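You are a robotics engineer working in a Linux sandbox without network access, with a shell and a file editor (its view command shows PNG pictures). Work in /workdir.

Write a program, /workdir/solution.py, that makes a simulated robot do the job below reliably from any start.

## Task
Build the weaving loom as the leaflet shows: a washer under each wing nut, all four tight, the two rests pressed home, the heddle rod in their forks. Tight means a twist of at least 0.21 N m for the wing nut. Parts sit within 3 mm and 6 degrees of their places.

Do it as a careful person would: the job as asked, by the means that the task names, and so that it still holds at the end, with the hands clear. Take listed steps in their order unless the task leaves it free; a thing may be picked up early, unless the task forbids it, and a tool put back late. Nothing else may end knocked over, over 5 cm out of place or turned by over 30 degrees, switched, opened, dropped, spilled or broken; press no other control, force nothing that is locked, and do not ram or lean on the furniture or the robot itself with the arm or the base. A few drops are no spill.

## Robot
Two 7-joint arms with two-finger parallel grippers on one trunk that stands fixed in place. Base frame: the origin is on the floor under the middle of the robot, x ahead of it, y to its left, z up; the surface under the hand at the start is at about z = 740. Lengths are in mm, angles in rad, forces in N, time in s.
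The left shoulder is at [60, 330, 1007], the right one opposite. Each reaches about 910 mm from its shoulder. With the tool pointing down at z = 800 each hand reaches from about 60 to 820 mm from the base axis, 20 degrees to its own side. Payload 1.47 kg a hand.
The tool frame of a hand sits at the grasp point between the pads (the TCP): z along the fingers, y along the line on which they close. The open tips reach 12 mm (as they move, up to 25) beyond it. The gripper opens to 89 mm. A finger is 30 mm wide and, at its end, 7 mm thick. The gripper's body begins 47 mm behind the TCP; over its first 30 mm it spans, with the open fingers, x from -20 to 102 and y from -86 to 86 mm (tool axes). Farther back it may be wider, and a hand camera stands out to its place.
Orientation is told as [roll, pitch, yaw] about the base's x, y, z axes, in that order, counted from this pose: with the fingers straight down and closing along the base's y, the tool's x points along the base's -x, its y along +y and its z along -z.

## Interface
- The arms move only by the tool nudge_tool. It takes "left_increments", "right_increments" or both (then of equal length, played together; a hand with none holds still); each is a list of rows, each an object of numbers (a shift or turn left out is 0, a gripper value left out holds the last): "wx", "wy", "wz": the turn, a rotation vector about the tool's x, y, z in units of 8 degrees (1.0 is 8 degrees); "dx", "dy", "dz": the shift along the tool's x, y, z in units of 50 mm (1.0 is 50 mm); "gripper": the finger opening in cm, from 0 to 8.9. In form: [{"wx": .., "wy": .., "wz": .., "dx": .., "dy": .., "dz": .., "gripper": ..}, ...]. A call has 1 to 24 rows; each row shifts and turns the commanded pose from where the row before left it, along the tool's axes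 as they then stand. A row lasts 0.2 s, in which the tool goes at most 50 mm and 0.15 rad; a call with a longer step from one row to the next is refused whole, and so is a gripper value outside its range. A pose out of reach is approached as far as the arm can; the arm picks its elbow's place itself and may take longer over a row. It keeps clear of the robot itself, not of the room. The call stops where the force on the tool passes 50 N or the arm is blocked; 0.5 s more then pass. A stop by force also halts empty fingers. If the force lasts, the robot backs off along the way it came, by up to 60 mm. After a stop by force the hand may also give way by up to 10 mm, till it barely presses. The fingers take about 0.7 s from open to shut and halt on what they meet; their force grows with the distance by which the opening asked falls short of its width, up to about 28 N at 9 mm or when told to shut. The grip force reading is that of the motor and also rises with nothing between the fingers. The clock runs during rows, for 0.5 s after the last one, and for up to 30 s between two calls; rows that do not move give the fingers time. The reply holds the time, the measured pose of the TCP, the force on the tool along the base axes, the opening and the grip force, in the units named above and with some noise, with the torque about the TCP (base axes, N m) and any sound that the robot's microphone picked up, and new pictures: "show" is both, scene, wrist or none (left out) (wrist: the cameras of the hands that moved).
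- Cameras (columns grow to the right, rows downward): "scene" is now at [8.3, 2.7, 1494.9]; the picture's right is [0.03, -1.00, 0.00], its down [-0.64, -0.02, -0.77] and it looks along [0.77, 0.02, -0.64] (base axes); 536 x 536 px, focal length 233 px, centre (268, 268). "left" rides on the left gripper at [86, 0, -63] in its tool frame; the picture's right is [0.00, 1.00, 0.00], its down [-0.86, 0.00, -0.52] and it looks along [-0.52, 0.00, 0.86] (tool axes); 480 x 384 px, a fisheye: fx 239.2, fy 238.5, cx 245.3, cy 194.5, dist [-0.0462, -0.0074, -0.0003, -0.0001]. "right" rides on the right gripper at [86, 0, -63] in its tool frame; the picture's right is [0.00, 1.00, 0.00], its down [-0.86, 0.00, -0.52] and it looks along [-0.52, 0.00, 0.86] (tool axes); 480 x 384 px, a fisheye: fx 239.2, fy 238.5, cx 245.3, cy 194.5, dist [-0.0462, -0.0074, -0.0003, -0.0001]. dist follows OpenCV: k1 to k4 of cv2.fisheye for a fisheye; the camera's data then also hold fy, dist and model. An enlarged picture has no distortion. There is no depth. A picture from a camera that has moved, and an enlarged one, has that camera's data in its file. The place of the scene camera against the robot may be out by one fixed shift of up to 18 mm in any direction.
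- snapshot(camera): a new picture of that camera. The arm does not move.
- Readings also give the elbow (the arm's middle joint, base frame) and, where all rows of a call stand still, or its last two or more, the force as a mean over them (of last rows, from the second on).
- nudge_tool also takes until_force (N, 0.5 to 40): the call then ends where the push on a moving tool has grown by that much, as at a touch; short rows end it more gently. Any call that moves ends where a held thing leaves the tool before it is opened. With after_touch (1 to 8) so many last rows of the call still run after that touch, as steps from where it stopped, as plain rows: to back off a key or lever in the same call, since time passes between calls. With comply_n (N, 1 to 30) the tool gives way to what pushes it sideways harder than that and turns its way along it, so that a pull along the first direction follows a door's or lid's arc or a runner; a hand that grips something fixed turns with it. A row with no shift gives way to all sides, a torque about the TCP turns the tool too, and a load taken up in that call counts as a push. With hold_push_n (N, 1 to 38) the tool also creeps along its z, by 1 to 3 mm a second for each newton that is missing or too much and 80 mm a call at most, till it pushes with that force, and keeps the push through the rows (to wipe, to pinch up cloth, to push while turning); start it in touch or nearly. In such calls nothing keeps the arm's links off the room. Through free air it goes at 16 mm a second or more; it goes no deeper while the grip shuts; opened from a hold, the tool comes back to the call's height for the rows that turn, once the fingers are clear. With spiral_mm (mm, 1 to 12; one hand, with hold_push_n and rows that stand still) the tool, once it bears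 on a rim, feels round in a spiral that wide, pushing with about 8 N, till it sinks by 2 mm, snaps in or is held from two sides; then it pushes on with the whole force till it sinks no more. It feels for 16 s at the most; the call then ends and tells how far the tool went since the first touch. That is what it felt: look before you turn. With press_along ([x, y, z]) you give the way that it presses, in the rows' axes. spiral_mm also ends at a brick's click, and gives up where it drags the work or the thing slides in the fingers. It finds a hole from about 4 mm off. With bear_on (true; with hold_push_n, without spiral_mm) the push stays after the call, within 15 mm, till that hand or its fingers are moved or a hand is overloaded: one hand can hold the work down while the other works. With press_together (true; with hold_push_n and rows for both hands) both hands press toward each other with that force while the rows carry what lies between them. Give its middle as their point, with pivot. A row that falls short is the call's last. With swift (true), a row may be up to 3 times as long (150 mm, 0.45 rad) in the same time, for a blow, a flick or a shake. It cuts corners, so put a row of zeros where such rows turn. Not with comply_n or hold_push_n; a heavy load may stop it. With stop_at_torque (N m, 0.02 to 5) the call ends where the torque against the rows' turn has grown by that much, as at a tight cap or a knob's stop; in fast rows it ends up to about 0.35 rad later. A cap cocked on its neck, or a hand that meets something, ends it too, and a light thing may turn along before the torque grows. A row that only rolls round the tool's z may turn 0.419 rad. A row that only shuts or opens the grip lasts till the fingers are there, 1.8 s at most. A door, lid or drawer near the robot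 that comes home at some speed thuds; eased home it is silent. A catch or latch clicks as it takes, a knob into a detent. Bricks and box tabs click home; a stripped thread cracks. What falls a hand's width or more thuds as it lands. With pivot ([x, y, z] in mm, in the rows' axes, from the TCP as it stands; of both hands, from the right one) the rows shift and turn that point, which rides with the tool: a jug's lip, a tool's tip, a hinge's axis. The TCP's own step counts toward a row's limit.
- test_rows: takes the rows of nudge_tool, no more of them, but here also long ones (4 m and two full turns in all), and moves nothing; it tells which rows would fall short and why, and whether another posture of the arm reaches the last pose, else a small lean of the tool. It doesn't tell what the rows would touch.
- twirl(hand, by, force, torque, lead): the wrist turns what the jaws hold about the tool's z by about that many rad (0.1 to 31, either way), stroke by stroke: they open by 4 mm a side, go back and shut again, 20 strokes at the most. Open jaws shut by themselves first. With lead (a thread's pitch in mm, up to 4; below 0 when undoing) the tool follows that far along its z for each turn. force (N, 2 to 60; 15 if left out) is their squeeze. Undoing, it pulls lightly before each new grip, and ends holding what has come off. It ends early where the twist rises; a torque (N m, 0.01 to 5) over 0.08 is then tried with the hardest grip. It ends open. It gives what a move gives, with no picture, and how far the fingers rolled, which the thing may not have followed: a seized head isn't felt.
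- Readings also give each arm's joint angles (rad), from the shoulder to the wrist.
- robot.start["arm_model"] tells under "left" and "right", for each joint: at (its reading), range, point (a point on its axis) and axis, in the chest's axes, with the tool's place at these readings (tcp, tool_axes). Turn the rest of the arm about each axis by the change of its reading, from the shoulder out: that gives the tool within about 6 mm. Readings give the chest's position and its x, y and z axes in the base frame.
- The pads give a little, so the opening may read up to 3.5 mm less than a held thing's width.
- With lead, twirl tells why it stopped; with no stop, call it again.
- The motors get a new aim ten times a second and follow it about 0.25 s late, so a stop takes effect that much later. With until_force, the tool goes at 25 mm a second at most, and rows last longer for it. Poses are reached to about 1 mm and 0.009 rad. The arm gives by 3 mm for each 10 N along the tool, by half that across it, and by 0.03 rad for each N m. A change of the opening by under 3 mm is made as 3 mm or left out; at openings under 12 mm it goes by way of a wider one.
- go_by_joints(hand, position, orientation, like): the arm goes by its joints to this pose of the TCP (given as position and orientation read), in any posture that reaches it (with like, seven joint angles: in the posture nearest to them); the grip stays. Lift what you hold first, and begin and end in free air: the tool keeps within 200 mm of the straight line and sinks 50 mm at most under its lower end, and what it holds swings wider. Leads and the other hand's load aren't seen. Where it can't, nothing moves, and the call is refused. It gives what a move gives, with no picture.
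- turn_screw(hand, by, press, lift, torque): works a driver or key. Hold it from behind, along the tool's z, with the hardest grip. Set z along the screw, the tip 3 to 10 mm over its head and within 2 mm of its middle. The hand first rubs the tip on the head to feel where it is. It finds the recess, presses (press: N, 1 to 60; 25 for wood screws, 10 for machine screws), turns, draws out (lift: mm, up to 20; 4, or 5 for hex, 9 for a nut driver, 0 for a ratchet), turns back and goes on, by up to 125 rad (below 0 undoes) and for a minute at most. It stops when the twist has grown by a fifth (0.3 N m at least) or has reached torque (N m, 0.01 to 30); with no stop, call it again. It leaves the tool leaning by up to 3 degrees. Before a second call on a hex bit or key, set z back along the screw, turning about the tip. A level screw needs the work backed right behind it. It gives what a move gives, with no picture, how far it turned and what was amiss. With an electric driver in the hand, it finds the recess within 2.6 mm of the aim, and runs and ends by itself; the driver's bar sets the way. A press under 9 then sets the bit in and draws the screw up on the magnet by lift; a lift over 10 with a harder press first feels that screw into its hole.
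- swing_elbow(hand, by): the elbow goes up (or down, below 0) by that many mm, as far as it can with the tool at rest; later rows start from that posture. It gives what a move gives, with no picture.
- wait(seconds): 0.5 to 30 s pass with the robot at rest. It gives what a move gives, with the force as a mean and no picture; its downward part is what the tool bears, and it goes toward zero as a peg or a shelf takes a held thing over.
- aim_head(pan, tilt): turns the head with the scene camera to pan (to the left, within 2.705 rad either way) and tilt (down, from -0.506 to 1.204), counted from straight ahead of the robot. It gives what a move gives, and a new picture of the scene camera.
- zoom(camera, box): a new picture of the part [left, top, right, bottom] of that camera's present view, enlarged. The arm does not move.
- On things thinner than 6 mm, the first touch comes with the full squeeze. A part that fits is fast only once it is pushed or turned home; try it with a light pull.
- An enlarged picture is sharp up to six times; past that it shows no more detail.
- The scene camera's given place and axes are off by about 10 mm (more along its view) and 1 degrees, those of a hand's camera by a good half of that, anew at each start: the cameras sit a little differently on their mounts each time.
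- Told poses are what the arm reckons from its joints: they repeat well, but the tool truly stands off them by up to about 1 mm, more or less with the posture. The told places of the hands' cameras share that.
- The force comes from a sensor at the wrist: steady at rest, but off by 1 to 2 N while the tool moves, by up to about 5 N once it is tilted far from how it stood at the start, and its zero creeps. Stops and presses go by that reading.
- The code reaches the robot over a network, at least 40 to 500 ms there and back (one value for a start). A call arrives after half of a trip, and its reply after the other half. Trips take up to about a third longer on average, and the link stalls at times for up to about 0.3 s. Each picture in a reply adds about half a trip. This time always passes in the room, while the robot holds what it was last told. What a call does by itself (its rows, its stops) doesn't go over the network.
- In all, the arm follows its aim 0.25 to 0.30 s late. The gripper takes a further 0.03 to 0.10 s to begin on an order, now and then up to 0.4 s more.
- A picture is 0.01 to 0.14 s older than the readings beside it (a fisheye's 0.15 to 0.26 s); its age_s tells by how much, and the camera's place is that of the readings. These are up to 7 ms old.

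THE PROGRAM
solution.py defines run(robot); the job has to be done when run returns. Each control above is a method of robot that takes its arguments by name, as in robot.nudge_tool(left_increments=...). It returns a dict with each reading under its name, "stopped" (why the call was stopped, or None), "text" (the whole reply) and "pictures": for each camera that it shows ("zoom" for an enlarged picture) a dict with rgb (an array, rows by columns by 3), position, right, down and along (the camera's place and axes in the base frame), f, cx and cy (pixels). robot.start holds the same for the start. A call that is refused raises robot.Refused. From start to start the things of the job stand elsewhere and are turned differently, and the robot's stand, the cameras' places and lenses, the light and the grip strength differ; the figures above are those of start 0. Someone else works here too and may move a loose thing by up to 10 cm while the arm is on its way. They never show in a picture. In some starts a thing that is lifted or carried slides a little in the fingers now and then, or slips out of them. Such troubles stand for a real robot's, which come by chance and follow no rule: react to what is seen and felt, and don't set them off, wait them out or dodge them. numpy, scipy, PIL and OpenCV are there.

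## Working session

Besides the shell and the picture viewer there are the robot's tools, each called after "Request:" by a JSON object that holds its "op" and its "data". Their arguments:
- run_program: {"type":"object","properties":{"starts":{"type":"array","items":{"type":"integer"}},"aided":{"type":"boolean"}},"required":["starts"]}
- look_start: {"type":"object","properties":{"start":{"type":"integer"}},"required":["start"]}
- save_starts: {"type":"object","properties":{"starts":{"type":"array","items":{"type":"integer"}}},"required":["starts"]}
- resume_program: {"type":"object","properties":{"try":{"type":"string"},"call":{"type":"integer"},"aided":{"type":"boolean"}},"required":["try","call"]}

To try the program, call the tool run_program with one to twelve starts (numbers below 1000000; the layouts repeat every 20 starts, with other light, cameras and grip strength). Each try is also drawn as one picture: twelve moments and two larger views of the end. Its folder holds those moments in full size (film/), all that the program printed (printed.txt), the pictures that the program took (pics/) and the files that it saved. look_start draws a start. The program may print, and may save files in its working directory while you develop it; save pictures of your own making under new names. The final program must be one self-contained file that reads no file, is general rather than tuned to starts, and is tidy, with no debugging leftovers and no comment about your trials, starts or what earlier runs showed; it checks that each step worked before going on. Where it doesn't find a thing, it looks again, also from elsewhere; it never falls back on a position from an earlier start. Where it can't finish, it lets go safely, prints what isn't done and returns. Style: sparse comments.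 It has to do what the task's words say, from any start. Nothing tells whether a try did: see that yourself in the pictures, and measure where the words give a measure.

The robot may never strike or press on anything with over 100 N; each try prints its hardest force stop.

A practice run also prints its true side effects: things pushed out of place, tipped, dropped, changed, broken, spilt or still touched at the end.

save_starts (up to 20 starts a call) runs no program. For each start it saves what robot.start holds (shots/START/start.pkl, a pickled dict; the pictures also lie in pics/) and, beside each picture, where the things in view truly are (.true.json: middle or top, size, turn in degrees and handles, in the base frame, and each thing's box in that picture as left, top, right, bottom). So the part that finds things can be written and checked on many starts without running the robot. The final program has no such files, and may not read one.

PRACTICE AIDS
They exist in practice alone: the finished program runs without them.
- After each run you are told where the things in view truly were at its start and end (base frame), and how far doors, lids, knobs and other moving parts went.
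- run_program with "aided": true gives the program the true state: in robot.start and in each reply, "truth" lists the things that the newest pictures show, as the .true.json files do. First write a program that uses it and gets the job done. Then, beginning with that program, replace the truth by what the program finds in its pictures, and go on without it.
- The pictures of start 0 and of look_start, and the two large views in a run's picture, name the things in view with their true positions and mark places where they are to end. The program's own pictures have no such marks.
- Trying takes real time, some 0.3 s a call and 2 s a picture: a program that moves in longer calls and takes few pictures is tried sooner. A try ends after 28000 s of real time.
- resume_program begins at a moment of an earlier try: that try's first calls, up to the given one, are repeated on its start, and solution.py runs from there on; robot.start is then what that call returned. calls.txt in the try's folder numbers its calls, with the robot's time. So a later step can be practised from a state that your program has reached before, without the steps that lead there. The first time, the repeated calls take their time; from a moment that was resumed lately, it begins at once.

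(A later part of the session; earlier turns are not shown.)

Request:
{"op": "run_program", "data": {"starts": [240,242,243,244,247,248,251,253,256,257,910,915]}}

```text
start 240: the program ran to its end; ended at 2187 s after 1355 calls; force stops 0; side effects: none; picture: runs/028_start240/film.png
truly, at the start (base frame, mm): loom rail middle [660.0, 229.0, 773.0], turned 11.0 degrees; warp beam middle [659.0, 385.0, 761.0], turned 0.0 degrees; warp beam middle [706.0, 442.0, 761.0], turned -178.0 degrees; steel washer middle [569.0, -125.0, 758.0], turned -90.0 degrees; steel washer middle [629.0, -125.0, 758.0], turned -90.0 degrees; steel washer middle [689.0, -125.0, 758.0], turned -90.0 degrees; steel washer middle [749.0, -125.0, 758.0], turned -90.0 degrees; heddle rod middle [679.0, -67.0, 760.0], turned -90.0 degrees; heddle rest middle [765.0, -304.0, 757.0], turned 51.0 degrees; heddle rest middle [793.0, -139.0, 757.0], turned -25.0 degrees; wing nut middle [741.0, -238.0, 755.0], turned -52.0 degrees; wing nut middle [627.0, -328.0, 748.0], turned -5.0 degrees; wing nut middle [691.0, -229.0, 754.0], turned 126.0 degrees; wing nut middle [738.0, -177.0, 754.0], turned -174.0 degrees; loom rail middle [594.0, 55.0, 773.0], turned 33.0 degrees; work board middle [689.0, 120.0, 751.0], turned -90.0 degrees
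truly, at the end (base frame, mm): loom rail middle [533.0, 216.0, 773.0], turned 87.0 degrees; warp beam middle [630.0, 330.0, 781.0], turned -2.0 degrees; warp beam middle [620.0, 95.0, 781.0], turned 178.0 degrees; steel washer middle [722.0, 327.0, 786.0], turned -89.0 degrees; steel washer middle [538.0, 334.0, 786.0], turned 30.0 degrees; steel washer middle [713.0, 91.0, 786.0], turned -140.0 degrees; heddle rod middle [626.0, 212.0, 797.0], turned 88.0 degrees; heddle rest middle [533.0, 216.0, 782.0], turned 87.0 degrees; heddle rest middle [718.0, 209.0, 782.0], turned 88.0 degrees; wing nut middle [723.0, 326.0, 795.0], turned 84.0 degrees; wing nut middle [539.0, 334.0, 795.0], turned 83.0 degrees; wing nut middle [528.0, 98.0, 795.0], turned -54.0 degrees; wing nut middle [713.0, 91.0, 795.0], turned -139.0 degrees; loom rail middle [718.0, 209.0, 773.0], turned -92.0 degrees; pompom kit box middle [344.0, -659.0, 758.0], turned 3.0 degrees; yarn skein middle [349.0, -749.0, 759.0], turned 4.0 degrees
left:

start 242: the program ran to its end; ended at 1694 s after 1017 calls; force stops 0; side effects: none; picture: runs/028_start242/film.png
truly, at the start (base frame, mm): loom rail middle [703.0, 205.0, 773.0], turned -134.0 degrees; warp beam middle [609.0, 435.0, 761.0], turned 0.0 degrees; warp beam middle [539.0, 526.0, 761.0], turned -153.0 degrees; steel washer middle [519.0, -75.0, 758.0], turned -90.0 degrees; steel washer middle [579.0, -75.0, 758.0], turned -90.0 degrees; steel washer middle [639.0, -75.0, 758.0], turned -90.0 degrees; heddle rod middle [629.0, -17.0, 760.0], turned -90.0 degrees; heddle rest middle [569.0, -253.0, 757.0], turned -81.0 degrees; heddle rest middle [719.0, -219.0, 757.0], turned 34.0 degrees; wing nut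 middle [505.0, -239.0, 755.0], turned -16.0 degrees; wing nut middle [648.0, -246.0, 754.0], turned 71.0 degrees; wing nut middle [734.0, -144.0, 754.0], turned 151.0 degrees; wing nut middle [574.0, -143.0, 754.0], turned 73.0 degrees; loom rail middle [510.0, 265.0, 773.0], turned 105.0 degrees; work board middle [639.0, 170.0, 751.0], turned -90.0 degrees
truly, at the end (base frame, mm): loom rail middle [668.0, 204.0, 773.0], turned -91.0 degrees; warp beam middle [579.0, 324.0, 781.0], turned -1.0 degrees; warp beam middle [575.0, 88.0, 781.0], turned 179.0 degrees; steel washer middle [487.0, 325.0, 786.0], turned -98.0 degrees; steel washer middle [670.0, 323.0, 786.0], turned -87.0 degrees; heddle rod middle [576.0, 206.0, 797.0], turned 89.0 degrees; heddle rest middle [485.0, 207.0, 782.0], turned 89.0 degrees; heddle rest middle [668.0, 204.0, 782.0], turned 89.0 degrees; wing nut middle [666.0, 86.0, 795.0], turned 60.0 degrees; wing nut middle [483.0, 89.0, 795.0], turned -131.0 degrees; wing nut middle [487.0, 325.0, 795.0], turned -100.0 degrees; wing nut middle [670.0, 322.0, 795.0], turned 42.0 degrees; loom rail middle [485.0, 207.0, 773.0], turned 89.0 degrees; pompom kit box middle [294.0, -609.0, 758.0], turned 3.0 degrees; label feeder middle [535.0, -664.0, 777.0], turned -90.0 degrees; yarn skein middle [299.0, -699.0, 759.0], turned 4.0 degrees
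left:

start 243: the program ran to its end; ended at 2402 s after 1523 calls; force stops 0; side effects: none; picture: runs/028_start243/film.png
truly, at the start (base frame, mm): loom rail middle [766.0, 282.0, 773.0], turned -126.0 degrees; warp beam middle [659.0, 435.0, 761.0], turned 0.0 degrees; warp beam middle [702.0, 522.0, 761.0], turned -170.0 degrees; steel washer middle [569.0, -75.0, 758.0], turned -90.0 degrees; steel washer middle [629.0, -75.0, 758.0], turned -90.0 degrees; heddle rod middle [679.0, -17.0, 760.0], turned -90.0 degrees; heddle rest middle [745.0, -212.0, 757.0], turned -7.0 degrees; heddle rest middle [686.0, -170.0, 757.0], turned -111.0 degrees; wing nut middle [618.0, -292.0, 746.0], turned 16.0 degrees; wing nut middle [727.0, -259.0, 754.0], turned -118.0 degrees; wing nut middle [550.0, -141.0, 754.0], turned 115.0 degrees; loom rail middle [570.0, 215.0, 773.0], turned 61.0 degrees; work board middle [689.0, 170.0, 751.0], turned -90.0 degrees
truly, at the end (base frame, mm): loom rail middle [681.0, 197.0, 773.0], turned -106.0 degrees; warp beam middle [626.0, 336.0, 781.0], turned -16.0 degrees; warp beam middle [561.0, 108.0, 781.0], turned 164.0 degrees; steel washer middle [713.0, 310.0, 786.0], turned -102.0 degrees; steel washer middle [537.0, 361.0, 786.0], turned -103.0 degrees; steel washer middle [339.0, 146.0, 741.0], turned -114.0 degrees; heddle rod middle [680.0, -17.0, 760.0], turned -90.0 degrees; heddle rest middle [415.0, 18.0, 748.0], turned -1.0 degrees; heddle rest middle [687.0, -170.0, 757.0], turned -112.0 degrees; wing nut middle [538.0, 361.0, 795.0], turned 146.0 degrees; wing nut middle [751.0, -296.0, 746.0], turned -77.0 degrees; wing nut middle [713.0, 310.0, 795.0], turned -45.0 degrees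; loom rail middle [505.0, 247.0, 773.0], turned 74.0 degrees; pompom kit box middle [344.0, -609.0, 758.0], turned 3.0 degrees; yarn skein middle [349.0, -699.0, 759.0], turned 4.0 degrees; label feeder middle [585.0, -664.0, 777.0], turned -90.0 degrees
CRASH RuntimeError: dev time limit

start 244: the program ran to its end; ended at 2537 s after 1244 calls; force stops 0; side effects: none; picture: runs/028_start244/film.png
truly, at the start (base frame, mm): loom rail middle [691.0, 200.0, 773.0], turned 65.0 degrees; warp beam middle [548.0, 437.0, 761.0], turned 7.0 degrees; warp beam middle [647.0, 590.0, 761.0], turned 11.0 degrees; steel washer middle [519.0, -75.0, 758.0], turned -90.0 degrees; steel washer middle [579.0, -75.0, 758.0], turned -90.0 degrees; steel washer middle [639.0, -75.0, 758.0], turned -90.0 degrees; heddle rod middle [629.0, -17.0, 760.0], turned -90.0 degrees; heddle rest middle [573.0, -138.0, 757.0], turned 159.0 degrees; heddle rest middle [636.0, -283.0, 753.0], turned -170.0 degrees; wing nut middle [520.0, -189.0, 755.0], turned -175.0 degrees; wing nut middle [508.0, -262.0, 754.0], turned 131.0 degrees; wing nut middle [691.0, -251.0, 754.0], turned 41.0 degrees; wing nut middle [564.0, -259.0, 755.0], turned 95.0 degrees; loom rail middle [544.0, 170.0, 773.0], turned -90.0 degrees; work board middle [639.0, 170.0, 751.0], turned -90.0 degrees
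truly, at the end (base frame, mm): loom rail middle [671.0, 197.0, 773.0], turned -91.0 degrees; warp beam middle [582.0, 317.0, 781.0], turned -1.0 degrees; warp beam middle [577.0, 81.0, 781.0], turned -1.0 degrees; steel washer middle [490.0, 319.0, 786.0], turned -94.0 degrees; steel washer middle [674.0, 316.0, 786.0], turned -87.0 degrees; steel washer middle [669.0, 80.0, 786.0], turned -96.0 degrees; steel washer middle [485.0, 83.0, 786.0], turned -74.0 degrees; heddle rod middle [629.0, -17.0, 760.0], turned -90.0 degrees; heddle rest middle [671.0, 197.0, 782.0], turned 89.0 degrees; heddle rest middle [719.0, -201.0, 769.0], turned -171.0 degrees; wing nut middle [668.0, 79.0, 795.0], turned 58.0 degrees; wing nut middle [490.0, 319.0, 795.0], turned -99.0 degrees; wing nut middle [485.0, 83.0, 795.0], turned 47.0 degrees; wing nut middle [673.0, 315.0, 795.0], turned -96.0 degrees; loom rail middle [488.0, 201.0, 773.0], turned 89.0 degrees; work board middle [639.0, 170.0, 751.0], turned -90.0 degrees
CRASH RuntimeError: dev time limit

start 247: the program ran to its end; ended at 2517 s after 1572 calls; force stops 0; side effects: loom rest0 is still touched; picture: runs/028_start247/film.png
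truly, at the start (base frame, mm): loom rail middle [622.0, 230.0, 773.0], turned 91.0 degrees; warp beam middle [655.0, 586.0, 761.0], turned -7.0 degrees; warp beam middle [675.0, 461.0, 761.0], turned -37.0 degrees; steel washer middle [519.0, -75.0, 758.0], turned -90.0 degrees; steel washer middle [579.0, -75.0, 758.0], turned -90.0 degrees; heddle rod middle [629.0, -17.0, 760.0], turned -90.0 degrees; heddle rest middle [608.0, -267.0, 757.0], turned 167.0 degrees; heddle rest middle [607.0, -235.0, 774.0], turned 167.0 degrees; wing nut middle [664.0, -278.0, 747.0], turned -99.0 degrees; wing nut middle [746.0, -116.0, 755.0], turned -30.0 degrees; wing nut middle [731.0, -185.0, 754.0], turned -126.0 degrees; wing nut middle [706.0, -233.0, 754.0], turned -86.0 degrees; loom rail middle [468.0, 177.0, 773.0], turned -136.0 degrees; work board middle [639.0, 170.0, 751.0], turned -90.0 degrees
truly, at the end (base frame, mm): loom rail middle [669.0, 200.0, 773.0], turned -91.0 degrees; warp beam middle [576.0, 84.0, 781.0], turned -1.0 degrees; warp beam middle [580.0, 320.0, 781.0], turned -1.0 degrees; heddle rod middle [629.0, -17.0, 760.0], turned -90.0 degrees; heddle rest middle [669.0, 200.0, 789.0], turned 89.0 degrees; heddle rest middle [325.0, -79.0, 748.0], turned -90.0 degrees; wing nut middle [671.0, 318.0, 795.0], turned 86.0 degrees; wing nut middle [667.0, 82.0, 795.0], turned 61.0 degrees; loom rail middle [486.0, 203.0, 773.0], turned -91.0 degrees; work board middle [639.0, 170.0, 751.0], turned -90.0 degrees; pompom kit box middle [294.0, -609.0, 758.0], turned 3.0 degrees; leaflet middle [922.0, 170.0, 873.0], turned -90.0 degrees; label feeder middle [535.0, -664.0, 777.0], turned -90.0 degrees; yarn skein middle [299.0, -699.0, 759.0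], turned 4.0 degrees; pin tin middle [429.0, -789.0, 757.0], turned -90.0 degrees; yarn skein middle [299.0, -784.0, 759.0], turned 1.0 degrees
CRASH RuntimeError: dev time limit

start 248: the program ran to its end; ended at 2241 s after 1208 calls; force stops 0; side effects: none; picture: runs/028_start248/film.png
truly, at the start (base frame, mm): loom rail middle [647.0, 184.0, 773.0], turned 171.0 degrees; warp beam middle [609.0, 285.0, 761.0], turned 0.0 degrees; warp beam middle [580.0, 398.0, 761.0], turned 176.0 degrees; steel washer middle [519.0, -225.0, 758.0], turned -90.0 degrees; steel washer middle [579.0, -225.0, 758.0], turned -90.0 degrees; heddle rod middle [629.0, -167.0, 760.0], turned -90.0 degrees; heddle rest middle [657.0, -353.0, 776.0], turned 86.0 degrees; heddle rest middle [698.0, -386.0, 757.0], turned -47.0 degrees; wing nut middle [605.0, -386.0, 754.0], turned -9.0 degrees; wing nut middle [695.0, -328.0, 755.0], turned 107.0 degrees; wing nut middle [741.0, -342.0, 754.0], turned 156.0 degrees; wing nut middle [507.0, -430.0, 747.0], turned -141.0 degrees; loom rail middle [468.0, 23.0, 773.0], turned 160.0 degrees; work board middle [639.0, 20.0, 751.0], turned -90.0 degrees
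truly, at the end (base frame, mm): loom rail middle [678.0, 54.0, 773.0], turned 87.0 degrees; warp beam middle [579.0, -59.0, 781.0], turned -3.0 degrees; warp beam middle [593.0, 177.0, 781.0], turned 178.0 degrees; steel washer middle [684.0, 172.0, 786.0], turned -95.0 degrees; steel washer middle [671.0, -63.0, 786.0], turned -84.0 degrees; heddle rod middle [629.0, -167.0, 760.0], turned -90.0 degrees; heddle rest middle [678.0, 54.0, 783.0], turned 87.0 degrees; heddle rest middle [698.0, -386.0, 757.0], turned -47.0 degrees; wing nut middle [684.0, 172.0, 795.0], turned 32.0 degrees; wing nut middle [502.0, 181.0, 795.0], turned -111.0 degrees; wing nut middle [671.0, -63.0, 795.0], turned -73.0 degrees; wing nut middle [487.0, -55.0, 795.0], turned -64.0 degrees; loom rail middle [494.0, 63.0, 773.0], turned 86.0 degrees; work board middle [639.0, 20.0, 751.0], turned -90.0 degrees; leaflet middle [922.0, 20.0, 873.0], turned -90.0 degrees; blue baby t-shirt middle [932.0, 368.0, 778.0], its own corners (two of the hem, then the upper outer ends) [[885.0, 329.0, 746.0], [914.0, 344.0, 746.0], [1012.0, 317.0, 750.0], [895.0, 459.0, 745.0]], the middle of its top edge [1012.0, 411.0, 751.0], 23% lying open
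CRASH RuntimeError: dev time limit

start 251: the program ran to its end; ended at 2716 s after 1483 calls; force stops 0; side effects: none; picture: runs/028_start251/film.png
truly, at the start (base frame, mm): loom rail middle [692.0, 120.0, 773.0], turned -87.0 degrees; warp beam middle [659.0, 335.0, 761.0], turned 0.0 degrees; warp beam middle [612.0, 478.0, 761.0], turned -50.0 degrees; steel washer middle [569.0, -175.0, 758.0], turned -90.0 degrees; heddle rod middle [679.0, -117.0, 760.0], turned -90.0 degrees; heddle rest middle [559.0, -302.0, 776.0], turned 71.0 degrees; heddle rest middle [622.0, -253.0, 757.0], turned -109.0 degrees; wing nut middle [641.0, -301.0, 754.0], turned 4.0 degrees; loom rail middle [523.0, 66.0, 773.0], turned -115.0 degrees
truly, at the end (base frame, mm): loom rail middle [710.0, 46.0, 773.0], turned -92.0 degrees; warp beam middle [613.0, -68.0, 781.0], turned -2.0 degrees; warp beam middle [623.0, 167.0, 781.0], turned -2.0 degrees; steel washer middle [521.0, -65.0, 786.0], turned -89.0 degrees; steel washer middle [705.0, -72.0, 786.0], turned -87.0 degrees; heddle rod middle [679.0, -117.0, 760.0], turned -90.0 degrees; heddle rest middle [336.0, -80.0, 748.0], turned -135.0 degrees; heddle rest middle [414.0, 21.0, 748.0], turned 0.0 degrees; wing nut middle [589.0, -393.0, 746.0], turned 102.0 degrees; wing nut middle [705.0, -72.0, 795.0], turned 103.0 degrees; wing nut middle [531.0, 170.0, 795.0], turned 61.0 degrees; loom rail middle [526.0, 52.0, 773.0], turned -92.0 degrees; label feeder middle [585.0, -764.0, 777.0], turned -90.0 degrees; pompom kit box middle [344.0, -709.0, 758.0], turned 3.0 degrees
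CRASH RuntimeError: dev time limit

start 253: the program ran to its end; ended at 1923 s after 1169 calls; force stops 0; side effects: none; picture: runs/028_start253/film.png
truly, at the start (base frame, mm): loom rail middle [691.0, 191.0, 773.0], turned -128.0 degrees; warp beam middle [587.0, 414.0, 761.0], turned -19.0 degrees; warp beam middle [628.0, 533.0, 761.0], turned 13.0 degrees; steel washer middle [519.0, -75.0, 758.0], turned -90.0 degrees; steel washer middle [579.0, -75.0, 758.0], turned -90.0 degrees; steel washer middle [639.0, -75.0, 758.0], turned -90.0 degrees; steel washer middle [699.0, -75.0, 758.0], turned -90.0 degrees; heddle rod middle [629.0, -17.0, 760.0], turned -90.0 degrees; heddle rest middle [589.0, -231.0, 757.0], turned 167.0 degrees; heddle rest middle [630.0, -253.0, 757.0], turned 66.0 degrees; wing nut middle [493.0, -192.0, 754.0], turned -93.0 degrees; wing nut middle [715.0, -229.0, 754.0], turned -119.0 degrees; wing nut middle [741.0, -168.0, 754.0], turned -36.0 degrees; wing nut middle [499.0, -237.0, 754.0], turned -41.0 degrees; loom rail middle [501.0, 200.0, 773.0], turned 102.0 degrees; work board middle [639.0, 170.0, 751.0], turned -90.0 degrees
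truly, at the end (base frame, mm): loom rail middle [665.0, 196.0, 773.0], turned 89.0 degrees; warp beam middle [571.0, 80.0, 781.0], turned -1.0 degrees; warp beam middle [575.0, 316.0, 781.0], turned -1.0 degrees; steel washer middle [484.0, 318.0, 786.0], turned -88.0 degrees; heddle rod middle [572.0, 198.0, 797.0], turned 89.0 degrees; heddle rest middle [665.0, 196.0, 782.0], turned 89.0 degrees; heddle rest middle [481.0, 200.0, 782.0], turned 89.0 degrees; wing nut middle [479.0, 82.0, 795.0], turned 49.0 degrees; wing nut middle [666.0, 314.0, 795.0], turned 85.0 degrees; wing nut middle [484.0, 318.0, 795.0], turned 36.0 degrees; loom rail middle [481.0, 200.0, 773.0], turned 89.0 degrees; pompom kit box middle [294.0, -609.0, 758.0], turned 3.0 degrees; label feeder middle [535.0, -664.0, 777.0], turned -90.0 degrees; yarn skein middle [299.0, -699.0, 759.0], turned 4.0 degrees; pin tin middle [429.0, -789.0, 757.0], turned -90.0 degrees; yarn skein middle [299.0, -784.0, 759.0], turned 1.0 degrees
left:

start 256: the program ran to its end; ended at 1863 s after 1107 calls; force stops 0; side effects: none; picture: runs/028_start256/film.png
truly, at the start (base frame, mm): loom rail middle [687.0, 41.0, 773.0], turned -89.0 degrees; warp beam middle [609.0, 285.0, 761.0], turned 0.0 degrees; warp beam middle [646.0, 435.0, 761.0], turned 93.0 degrees; steel washer middle [519.0, -225.0, 758.0], turned -90.0 degrees; steel washer middle [579.0, -225.0, 758.0], turned -90.0 degrees; heddle rod middle [629.0, -167.0, 760.0], turned -90.0 degrees; heddle rest middle [515.0, -325.0, 757.0], turned 86.0 degrees; heddle rest middle [679.0, -322.0, 757.0], turned 150.0 degrees; wing nut middle [607.0, -407.0, 755.0], turned -48.0 degrees; wing nut middle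 [609.0, -295.0, 754.0], turned 29.0 degrees; wing nut middle [672.0, -409.0, 754.0], turned 84.0 degrees; wing nut middle [743.0, -263.0, 754.0], turned -156.0 degrees; loom rail middle [489.0, 114.0, 773.0], turned -159.0 degrees; work board middle [639.0, 20.0, 751.0], turned -90.0 degrees
truly, at the end (base frame, mm): loom rail middle [667.0, 54.0, 773.0], turned -91.0 degrees; warp beam middle [578.0, 174.0, 781.0], turned -1.0 degrees; warp beam middle [573.0, -62.0, 781.0], turned -1.0 degrees; steel washer middle [669.0, 172.0, 786.0], turned -99.0 degrees; steel washer middle [481.0, -60.0, 786.0], turned -86.0 degrees; steel washer middle [487.0, 175.0, 786.0], turned -85.0 degrees; heddle rod middle [575.0, 56.0, 797.0], turned -91.0 degrees; heddle rest middle [484.0, 57.0, 782.0], turned 89.0 degrees; heddle rest middle [667.0, 54.0, 782.0], turned 89.0 degrees; wing nut middle [670.0, 172.0, 795.0], turned -109.0 degrees; wing nut middle [664.0, -64.0, 795.0], turned -74.0 degrees; wing nut middle [481.0, -61.0, 795.0], turned -145.0 degrees; wing nut middle [487.0, 175.0, 795.0], turned -43.0 degrees; loom rail middle [484.0, 57.0, 773.0], turned 89.0 degrees; pompom kit box middle [294.0, -759.0, 758.0], turned 3.0 degrees; label feeder middle [535.0, -814.0, 777.0], turned -90.0 degrees
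left:

start 257: the program ran to its end; ended at 1354 s after 938 calls; force stops 0; side effects: none; picture: runs/028_start257/film.png
truly, at the start (base frame, mm): loom rail middle [668.0, 154.0, 773.0], turned -70.0 degrees; warp beam middle [609.0, 335.0, 761.0], turned 0.0 degrees; warp beam middle [558.0, 465.0, 761.0], turned -17.0 degrees; steel washer middle [519.0, -175.0, 758.0], turned -90.0 degrees; steel washer middle [579.0, -175.0, 758.0], turned -90.0 degrees; steel washer middle [639.0, -175.0, 758.0], turned -90.0 degrees; heddle rod middle [629.0, -117.0, 760.0], turned -90.0 degrees; heddle rest middle [551.0, -358.0, 757.0], turned -37.0 degrees; heddle rest middle [644.0, -385.0, 753.0], turned 153.0 degrees; wing nut middle [688.0, -233.0, 755.0], turned -22.0 degrees; wing nut middle [551.0, -249.0, 754.0], turned 152.0 degrees; wing nut middle [742.0, -248.0, 754.0], turned 7.0 degrees; wing nut middle [732.0, -294.0, 754.0], turned -141.0 degrees; loom rail middle [452.0, 92.0, 772.0], turned 159.0 degrees; work board middle [639.0, 70.0, 751.0], turned -90.0 degrees
truly, at the end (base frame, mm): loom rail middle [676.0, 99.0, 773.0], turned 89.0 degrees; warp beam middle [587.0, 218.0, 781.0], turned 0.0 degrees; warp beam middle [583.0, -18.0, 781.0], turned -1.0 degrees; steel washer middle [679.0, 217.0, 786.0], turned -87.0 degrees; steel washer middle [491.0, -16.0, 786.0], turned -85.0 degrees; steel washer middle [673.0, -19.0, 786.0], turned -88.0 degrees; steel washer middle [496.0, 219.0, 786.0], turned -69.0 degrees; heddle rod middle [629.0, -117.0, 760.0], turned -90.0 degrees; heddle rest middle [551.0, -358.0, 757.0], turned -37.0 degrees; heddle rest middle [644.0, -386.0, 753.0], turned 154.0 degrees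; wing nut middle [687.0, -233.0, 755.0], turned -23.0 degrees; wing nut middle [679.0, 216.0, 795.0], turned -91.0 degrees; wing nut middle [288.0, 69.0, 745.0], turned 170.0 degrees; wing nut middle [732.0, -294.0, 754.0], turned -141.0 degrees; loom rail middle [494.0, 101.0, 773.0], turned 89.0 degrees; pompom kit box middle [294.0, -709.0, 758.0], turned 3.0 degrees
left: screw on wing nut 2, screw on wing nut 3, screw on wing nut 4, set in rest 1, set in rest 2, lay the heddle rod in the forks

start 910: the program ran to its end; ended at 378 s after 274 calls; force stops 0; side effects: none; picture: runs/028_start910/film.png
truly, at the start (base frame, mm): loom rail middle [719.0, 199.0, 773.0], turned -115.0 degrees; warp beam middle [635.0, 471.0, 761.0], turned 177.0 degrees; warp beam middle [637.0, 589.0, 761.0], turned 152.0 degrees; steel washer middle [569.0, -75.0, 758.0], turned -90.0 degrees; steel washer middle [629.0, -75.0, 758.0], turned -90.0 degrees; heddle rod middle [679.0, -17.0, 760.0], turned -90.0 degrees; heddle rest middle [686.0, -263.0, 757.0], turned -48.0 degrees; heddle rest middle [585.0, -252.0, 757.0], turned 90.0 degrees; wing nut middle [756.0, -252.0, 754.0], turned -149.0 degrees; wing nut middle [606.0, -162.0, 754.0], turned 179.0 degrees; wing nut middle [607.0, -125.0, 754.0], turned 65.0 degrees; wing nut middle [653.0, -210.0, 754.0], turned 112.0 degrees; loom rail middle [538.0, 267.0, 773.0], turned -87.0 degrees
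truly, at the end (base frame, mm): loom rail middle [719.0, 199.0, 773.0], turned -115.0 degrees; warp beam middle [635.0, 471.0, 761.0], turned 177.0 degrees; warp beam middle [637.0, 589.0, 761.0], turned 152.0 degrees; steel washer middle [548.0, 69.0, 750.0], turned -89.0 degrees; steel washer middle [639.0, 270.0, 750.0], turned -90.0 degrees; steel washer middle [640.0, 170.0, 750.0], turned -91.0 degrees; steel washer middle [640.0, 219.0, 750.0], turned -59.0 degrees; heddle rod middle [679.0, -17.0, 760.0], turned -90.0 degrees; heddle rest middle [686.0, -262.0, 757.0], turned -48.0 degrees; heddle rest middle [585.0, -252.0, 757.0], turned 90.0 degrees; wing nut middle [756.0, -252.0, 754.0], turned -149.0 degrees; wing nut middle [606.0, -162.0, 754.0], turned 179.0 degrees; wing nut middle [607.0, -125.0, 754.0], turned 65.0 degrees; wing nut middle [653.0, -209.0, 754.0], turned 112.0 degrees; loom rail middle [538.0, 267.0, 773.0], turned -87.0 degrees
['a washer lies flat and cannot be brought to an edge', 'a washer lies flat and cannot be brought to an edge', 'a washer lies flat and cannot be brought to an edge', 'a washer lies flat and cannot be brought to an edge']

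start 915: the program ran to its end; ended at 392 s after 308 calls; force stops 0; side effects: none; picture: runs/028_start915/film.png
truly, at the start (base frame, mm): loom rail middle [719.0, 211.0, 773.0], turned 110.0 degrees; warp beam middle [643.0, 435.0, 761.0], turned -4.0 degrees; warp beam middle [563.0, 574.0, 761.0], turned 166.0 degrees; steel washer middle [519.0, -75.0, 758.0], turned -90.0 degrees; steel washer middle [579.0, -75.0, 758.0], turned -90.0 degrees; steel washer middle [639.0, -75.0, 758.0], turned -90.0 degrees; heddle rod middle [629.0, -17.0, 760.0], turned -90.0 degrees; heddle rest middle [645.0, -258.0, 757.0], turned -113.0 degrees; heddle rest middle [742.0, -214.0, 757.0], turned 0.0 degrees; wing nut middle [540.0, -265.0, 753.0], turned 31.0 degrees; wing nut middle [707.0, -118.0, 754.0], turned 3.0 degrees; wing nut middle [507.0, -155.0, 754.0], turned -118.0 degrees; wing nut middle [682.0, -176.0, 754.0], turned -20.0 degrees; loom rail middle [465.0, 78.0, 773.0], turned -18.0 degrees; work board middle [639.0, 170.0, 751.0], turned -90.0 degrees
truly, at the end (base frame, mm): loom rail middle [719.0, 211.0, 773.0], turned 110.0 degrees; warp beam middle [643.0, 435.0, 761.0], turned -4.0 degrees; warp beam middle [563.0, 574.0, 761.0], turned 166.0 degrees; steel washer middle [585.0, 220.0, 750.0], turned -91.0 degrees; steel washer middle [539.0, 269.0, 750.0], turned -90.0 degrees; steel washer middle [499.0, 220.0, 750.0], turned -90.0 degrees; steel washer middle [540.0, 120.0, 750.0], turned -89.0 degrees; heddle rod middle [629.0, -17.0, 760.0], turned -90.0 degrees; heddle rest middle [645.0, -258.0, 757.0], turned -113.0 degrees; heddle rest middle [742.0, -214.0, 757.0], turned 0.0 degrees; wing nut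 middle [540.0, -265.0, 753.0], turned 31.0 degrees; wing nut middle [707.0, -118.0, 754.0], turned 3.0 degrees; wing nut middle [507.0, -155.0, 754.0], turned -118.0 degrees; wing nut middle [682.0, -176.0, 754.0], turned -20.0 degrees; loom rail middle [465.0, 78.0, 773.0], turned -18.0 degrees
['a washer is not where it was', 'a washer is not where it was', 'a washer lies flat and cannot be brought to an edge', 'a washer is not where it was']
```

```bash
cd /workdir && cat dev.py && cat lg lf && ls runs/028_start240
```

```text
import pickle, os, time, traceback, functools, sys, io
np.set_printoptions(precision=2, suppress=True, linewidth=200)
_LOG = open('dev.log', 'w')
_PKL = open('log.pkl', 'wb')
class D: real = 13500; limit = 3200; verbose = False; met = fitmet = best = 0; truth = []; job = None; calls = 0; views = 0; depth = 0; t0 = time.time()
def now(): return D.job.state['time_s'] if D.job else 0
def say(*a):
    print(f'{now():6.1f} #{D.calls}' + ' ' * D.depth, *a, file=_LOG, flush=True)
import re as _re
START = int(_re.search(r'start(\d+)', os.getcwd()).group(1)) if _re.search(r'start(\d+)', os.getcwd()) else -1
def six(T):
    return np.r_[T[:3,3], Rot.from_matrix(T[:3,:3]).as_rotvec()*100]
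def pose_text(T):
    return f'{T[:3,3].round(1)} yaw {np.degrees(np.arctan2(T[1,0],T[0,0])):.1f} tilt {np.degrees(np.arccos(np.clip(T[2,2],-1,1))):.1f}'
def brief(a):
    if isinstance(a, Thing): return f'<{a.kind.name} {pose_text(a.T)}>'
    if isinstance(a, (Hand, Kind)): return a.name
    if isinstance(a, Carry):
        e = a.goal @ inv(a.grasp); lean = lambda T: np.degrees(np.arcsin(T[2,0])).round()
        return f'<{a.thing.middle.round()} {a.hand.name} c{a.cost:.1f} w{a.grip.width:.0f}+{a.opening-a.grip.width:.0f} p{lean(a.tool):.0f}/r{np.degrees(np.arcsin(a.tool[2,1])):.0f}->p{lean(e):.0f} {a.goal[:3,3].round()}>'
    if isinstance(a, np.ndarray): return str(a[:3,3].round(1)) if a.shape == (4,4) else str(a.round(2).tolist()) if a.size < 10 else '..'
    if isinstance(a, tuple): return '(' + ' '.join(map(brief, a)) + ')'
    if isinstance(a, (list, View, dict)): return '..'
    if isinstance(a, float): return f'{a:.2f}'
    return str(a) if not hasattr(a, '__dict__') else ''
def rep(h, tag=''):
    say(tag, h.pose[:3,3], 'aim', (h.aim-h.pose)[:3,3].round(1), 'w', h.opening, 'F', h.reading('wrist_force'), 'M', h.reading('ft_torque')[2], 'J7', h.joints[6])
def trace(cls, name, after=None, quiet=False):
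    f = getattr(cls, name)
    @functools.wraps(f)
    def g(self, *a, **k):
        if not quiet: say(name, *map(brief, a)); D.depth += 1
        t = time.process_time()
        try: r = f(self, *a, **k)
        finally: D.depth -= not quiet
        if after: after(self, r, *a, **k)
        elif quiet: say(name, *map(brief, a), '->', brief(r), f'{time.process_time()-t:.1f}s')
        return r
    setattr(cls, name, g)
def world():
    return [(t.kind.name, t.T.copy(), t.built and (t.slot, t.offset, t.fast)) for t in D.job.bench.things] if D.job and D.job.bench else []
def _zoomed(h, v, *a):
    v.id = D.views; D.views += 1
    pickle.dump(dict(tag='view', id=v.id, hand=h.name, jpg=cv2.imencode('.png', v.rgb)[1], T=v.T, told=v.told, f=v.f, c=v.c, k=v.k, cast=v.cast, tool=v.tool, opening=h.opening, time=now(), world=world()), _PKL); _PKL.flush()
def keep_world(tag):
    pickle.dump(dict(tag='world', why=tag, id=D.views, world=world(), fix={h.name:(h.fix,h.cast,h.mount) for h in D.job.hands}), _PKL); _PKL.flush()
trace(Hand, 'zoom', _zoomed, True)
def _called(h, r, control, **k):
    extra = [l for l in h.state['text'].split('\n') if not _re.match(r'(time_s|left_|right_|chest|head pan|\w+ joints allow|stopped in)', l) and l.strip() and not _re.search(r'stops so far|^hardest', l)]
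    if r or extra: say('  !', control, r, '|', ' '.join(extra)[:260], 'q', h.joints.round(1).tolist() if 'lean' in str(r) or 'block' in str(r) else '')
    if 'hold_push_n' in k and (r or 'stop_at_torque' not in k) or D.verbose: rep(h, '   ' + ' '.join(f'{a}={b}' for a, b in k.items() if 'incr' not in a))
trace(Hand, 'call', _called, True)
trace(Loom, 'caught', lambda s, r, h: say('caught', r, h.felt, h.in_air), True)
trace(Loom, 'grip_anew', lambda s, r, h, p: say('regrip', r, (h.pose[:3,3]-p).round(1), h.opening) if r or D.verbose or np.abs(h.pose[:3,3]-p).max() > 1.2 else None, True)
_wring0 = Hand.wring
def _wring(h, push, rolls):
    notes, p = [], h.pose
    def told():
        for r in rolls:
            notes.append(f'{h.borne.round(2).tolist()} +{r:.2f}'); yield r
        notes.append(str(h.borne.round(2).tolist()))
    try: return _wring0(h, push, told())
    finally: say('wring', h.name[0], p[:3,3].round(), *notes, 'end', h.borne[:3].round(1), (h.pose-p)[:3,3].round(1))
Hand.wring = _wring
_locate0 = Loom.locate
def _locate(s, views):
    before = s.layout()
    try: _locate0(s, views)
    finally: say('locate', f'v{D.views-len(views)}', ((s.layout() - before) * [1, 1, 57.3, 1]).round(1))
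Loom.locate = _locate
for n in ('slide_rail','loosen_nuts','survey','study','clasp','put','put_aside','put_back','push','make_room','edge_out'):
    if hasattr(Loom, n): trace(Loom, n)
trace(Planner, 'first_carry', None, True)
trace(Loom, 'audit', lambda s, r: say('audit', [brief(t) for t in r], 'built', len(s.built()), (apply(inv(s.site), s.stud_tops()) - CORNERS)[2:, :2].round(1).tolist() if s.mounted(rail, 0) and s.mounted(rail, 1) else ''), True)
trace(Loom, 'lower', lambda s, r, h, g, *a, **k: say('lower', f'{r:.2f}', 'miss', (h.pose-g)[:2,3], 'F', h.reading('wrist_force'), 'w', h.opening), True)
trace(Hand, 'grip', lambda h, r, o: say('grip', round(o,1), h.opening) if h.opening > o + 1.5 or o < 9 and h.opening < 5 else None, True)
def _fit(b, r, views, thing, *a, **k): D.met = r[1]; D.best = max(D.best, r[1])
trace(Bench, 'fit', _fit, True)
def _best(b, r, *a, **k): D.met = r[1]
trace(Bench, 'best_pose', _best, True); trace(Bench, 'held_pose', _best, True)
def wrap_measure(name):
    f = getattr(Loom, name)
    def g(self, hand, *a):
        thing = a[0] if a else hand.load
        before = thing.T.copy() if a else hand.grasp.copy(); v = D.views
        try: return f(self, hand, *a)
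        finally:
            new = thing.T if a else hand.grasp
            say(name, f'v{v}', hand.name[0], brief(thing) if a else f'w {hand.opening} ' + pose_text(new), 'd', six(inv(before) @ new).round(1), f'met {D.met:.2f}'); keep_world(name)
    setattr(Loom, name, g)
wrap_measure('inspect'); wrap_measure('regard')
def _studied(s, r, thing):
    keep_world('study'); say('  ', f'v{D.views-2}', f'met {D.met:.2f}', *[brief(t) for t in s.bench.all(thing.kind) if np.linalg.norm(t.middle - thing.middle) < 2 * thing.kind.radius])
trace(Loom, 'study', _studied, True)
def _refit(self, views, point, *a):
    before = self.site
    try: return _refit0(self, views, point, *a)
    finally: say('refit', f'v{D.views-len(views)}', (apply(self.site @ inv(before), point) - point).round(1), f'{np.degrees(yaw_of(self.site @ inv(before))):.1f} met {D.fitmet:.2f}'); keep_world('refit')
_refit0 = Loom.refit; Loom.refit = _refit
def print(*a, **k):
    if a and isinstance(a[0], Exception) and not isinstance(a[0], Trouble): say('BUG', traceback.format_exc())
    say('PRINT', *a, [h.opening for h in D.job.hands]) if 'file' not in k else __builtins__['print'](*a, **k) if isinstance(__builtins__, dict) else __builtins__.print(*a, **k)
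def _stock(s, r, views):
    keep_world('stock'); say('stock', 'board', six(s.bench.board), *[six(h.fix) for h in s.hands])
    for t in s.bench.things[1:]:
        if t.kind is not washer or len(s.bench.all(washer)) < 4: say('   ', brief(t), t.built)
trace(Loom, 'take_stock', _stock, True)
def _gauged(s, r, views, kind, slot):
    if r is None and not s.mounted(kind, slot) and D.best < 0.35: return
    say('gauge', f'v{views[0].id}', kind.name, slot, f'met {D.best:.2f}', None if r is None else (r - s.place(kind, slot))[:3, 3].round(1)); keep_world('gauge')
_gauge0 = Loom.gauge
def _gauge(s, *a):
    D.best = 0; r = _gauge0(s, *a); _gauged(s, r, *a); return r
Loom.gauge = _gauge
def _step(name):
    f = getattr(Loom, name)
    def g(s, *a):
        if D.depth_step == 0: say('STEP', name, *map(brief, a), f'r{time.time()-D.t0:.0f}')
        D.depth_step += 1
        try: r = f(s, *a)
        finally: D.depth_step -= 1
        if D.depth_step == 0:
            save(D.calls)
            if name in ('start_nut', 'screw_on', 'press_rest', 'put_rest', 'put_rod') and D.truth: truth(s.busy[0], 'nut|rail|beam|rest|rod', 300)
        return r
    setattr(Loom, name, g)
D.depth_step = 0
for n in ('begin','lay_rail','check','square','lay_beam','put_washer','start_nut','screw_on','put_rest','press_rest','put_rod'): _step(n)
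_fitf = fit
def fit(*a, **k):
    r = _fitf(*a, **k); D.fitmet = r[1]; return r
class Counting:
    def __init__(self, robot): self.__dict__['robot'] = robot
    def __getattr__(self, n):
        a = getattr(self.robot, n)
        if n in ('start', 'Refused'): return a
        def g(**k):
            D.calls += 1
            if now() > D.limit or time.time() - D.t0 > D.real: raise RuntimeError('dev time limit')
            r = a(**k)
            if r.get('truth'): D.truth = r['truth']
            return r
        return g
def truth(h, word, within=150):
    ts = D.truth if isinstance(D.truth, list) else D.truth.get('things', [])
    say('   TRUTH', *[f"{t['name'].split()[-1]} {t['centre']} y{t['yaw']} t{t['tilt']};" for t in ts if _re.search(word, t['name']) and np.linalg.norm(h.pose[:2, 3] - t['centre'][:2]) < (25 if 'nut' in t['name'] else within)])
def save(tag):
    j = D.job; path = os.path.abspath(f'state_{tag}.pkl')
    pickle.dump(dict(calls=D.calls, things=[(t.kind.name, t.T, t.built, t.studied, t.slot, t.offset, t.fast) for t in j.bench.things], snug=[t.snug for t in j.bench.things],
        hands=[dict(mount=h.mount, fix=h.fix, cast=h.cast, aim=h.aim, grasp=h.grasp, load=j.bench.things.index(h.load) if h.load else None, lens=h.lens.__dict__) for h in j.hands],
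        busy=[h.name for h in j.busy], state={k: v for k, v in j.state.items() if k != 'pictures'}, extra={k: v for k, v in j.__dict__.items() if k not in ('robot','state','hands','busy','bench','planner','carry') and not callable(v)}), open(path, 'wb'))
def restore(robot, path):
    d = pickle.load(open(path, 'rb')); j = Loom.__new__(Loom); j.__dict__.update(d['extra']); j.robot = robot; j.carry = None
    j.state = d['state']; j.state.update({k: v for k, v in robot.start.items() if k != 'pictures'})
    kinds = {k.name: k for k in (rail, beam, rod, washer, nut, rest, holders)}
    j.bench = Bench.__new__(Bench); j.bench.things = []
    for k, T, b, s, slot, offset, fast in d['things']:
        t = Thing(kinds[k], T, b); t.offset, t.fast = offset, fast; t.studied = s; t.slot = slot; j.bench.things.append(t)
    for t, s in zip(j.bench.things, d.get('snug', ())): t.snug = s
    j.bench.holders = j.bench.things[0]; j.hands = []
    for name, hd in zip(('left', 'right'), d['hands']):
        h = Hand.__new__(Hand); h.robot, h.state, h.name, h.side = robot, j.state, name, 1 if name == 'left' else -1
        h.arm = Arm(j.state['arm_model'][name], j.state['chest position']); h.__dict__.update(hd); h.rested = False; h.in_air, h.snaps = h.felt, 0; h.lens = View.__new__(View); h.lens.__dict__.update(hd['lens'])
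        h.load = None if hd['load'] is None else j.bench.things[hd['load']]; j.hands.append(h)
    j.busy = [h for h in j.hands if h.name in d['busy']]; j.planner = Planner(j.bench, j.hands); D.calls = d['calls']; D.job = j
    return j
_run0 = run
_init0 = Loom.__init__
def _init(s, robot): _init0(s, robot); D.job = s
Loom.__init__ = _init
def run(robot):
    try: main(Counting(robot))
    except Exception: say(traceback.format_exc()); sys.stdout.write('CRASH ' + traceback.format_exc().strip().split(chr(10))[-1][:150])
    say('END real', round(time.time() - D.t0), 'cpu', round(time.process_time()))
#!/bin/bash
# lg RUN t0 t1 width
awk -v a=${2:-0} -v b=${3:-99999} '$1+0>=a && $1+0<=b' runs/$1*/dev.log | grep -v 'the force on the tool changed\|SAVED\|^ *[0-9.]* #[0-9]* *<' | sed -E 's/ +/ /g; s/\[ /[/g; s/ \]/]/g; s/\.\. //g' | cut -c1-${4:-170}
#!/bin/bash
./lg $1 $2 $3 400 | grep -v 'hand=\|TRUTH\|stock board' | sed -E 's/! nudge_tool//; s/hold_push_n/P/; s/stop_at_torque/T/; s/ aim \[[^]]*\]//; s/the commanded pose.*//; s/^ ?([0-9]+)\.[0-9] #[0-9]+/\1/; s/first_carry -> //' | cut -c1-${4:-120}; echo
calls.txt
dev.log
film
film.png
log.pkl
pics
printed.txt
solution.py
state_1017.pkl
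state_107.pkl
state_1086.pkl
state_1104.pkl
state_1144.pkl
state_1160.pkl
state_118.pkl
state_1209.pkl
state_1308.pkl
state_1339.pkl
state_1353.pkl
state_138.pkl
state_149.pkl
state_182.pkl
state_261.pkl
state_289.pkl
state_319.pkl
state_349.pkl
state_380.pkl
state_394.pkl
state_49.pkl
state_506.pkl
state_569.pkl
state_580.pkl
state_600.pkl
state_611.pkl
state_629.pkl
state_640.pkl
state_659.pkl
state_670.pkl
state_717.pkl
state_790.pkl
state_80.pkl
state_906.pkl
state_980.pkl
```

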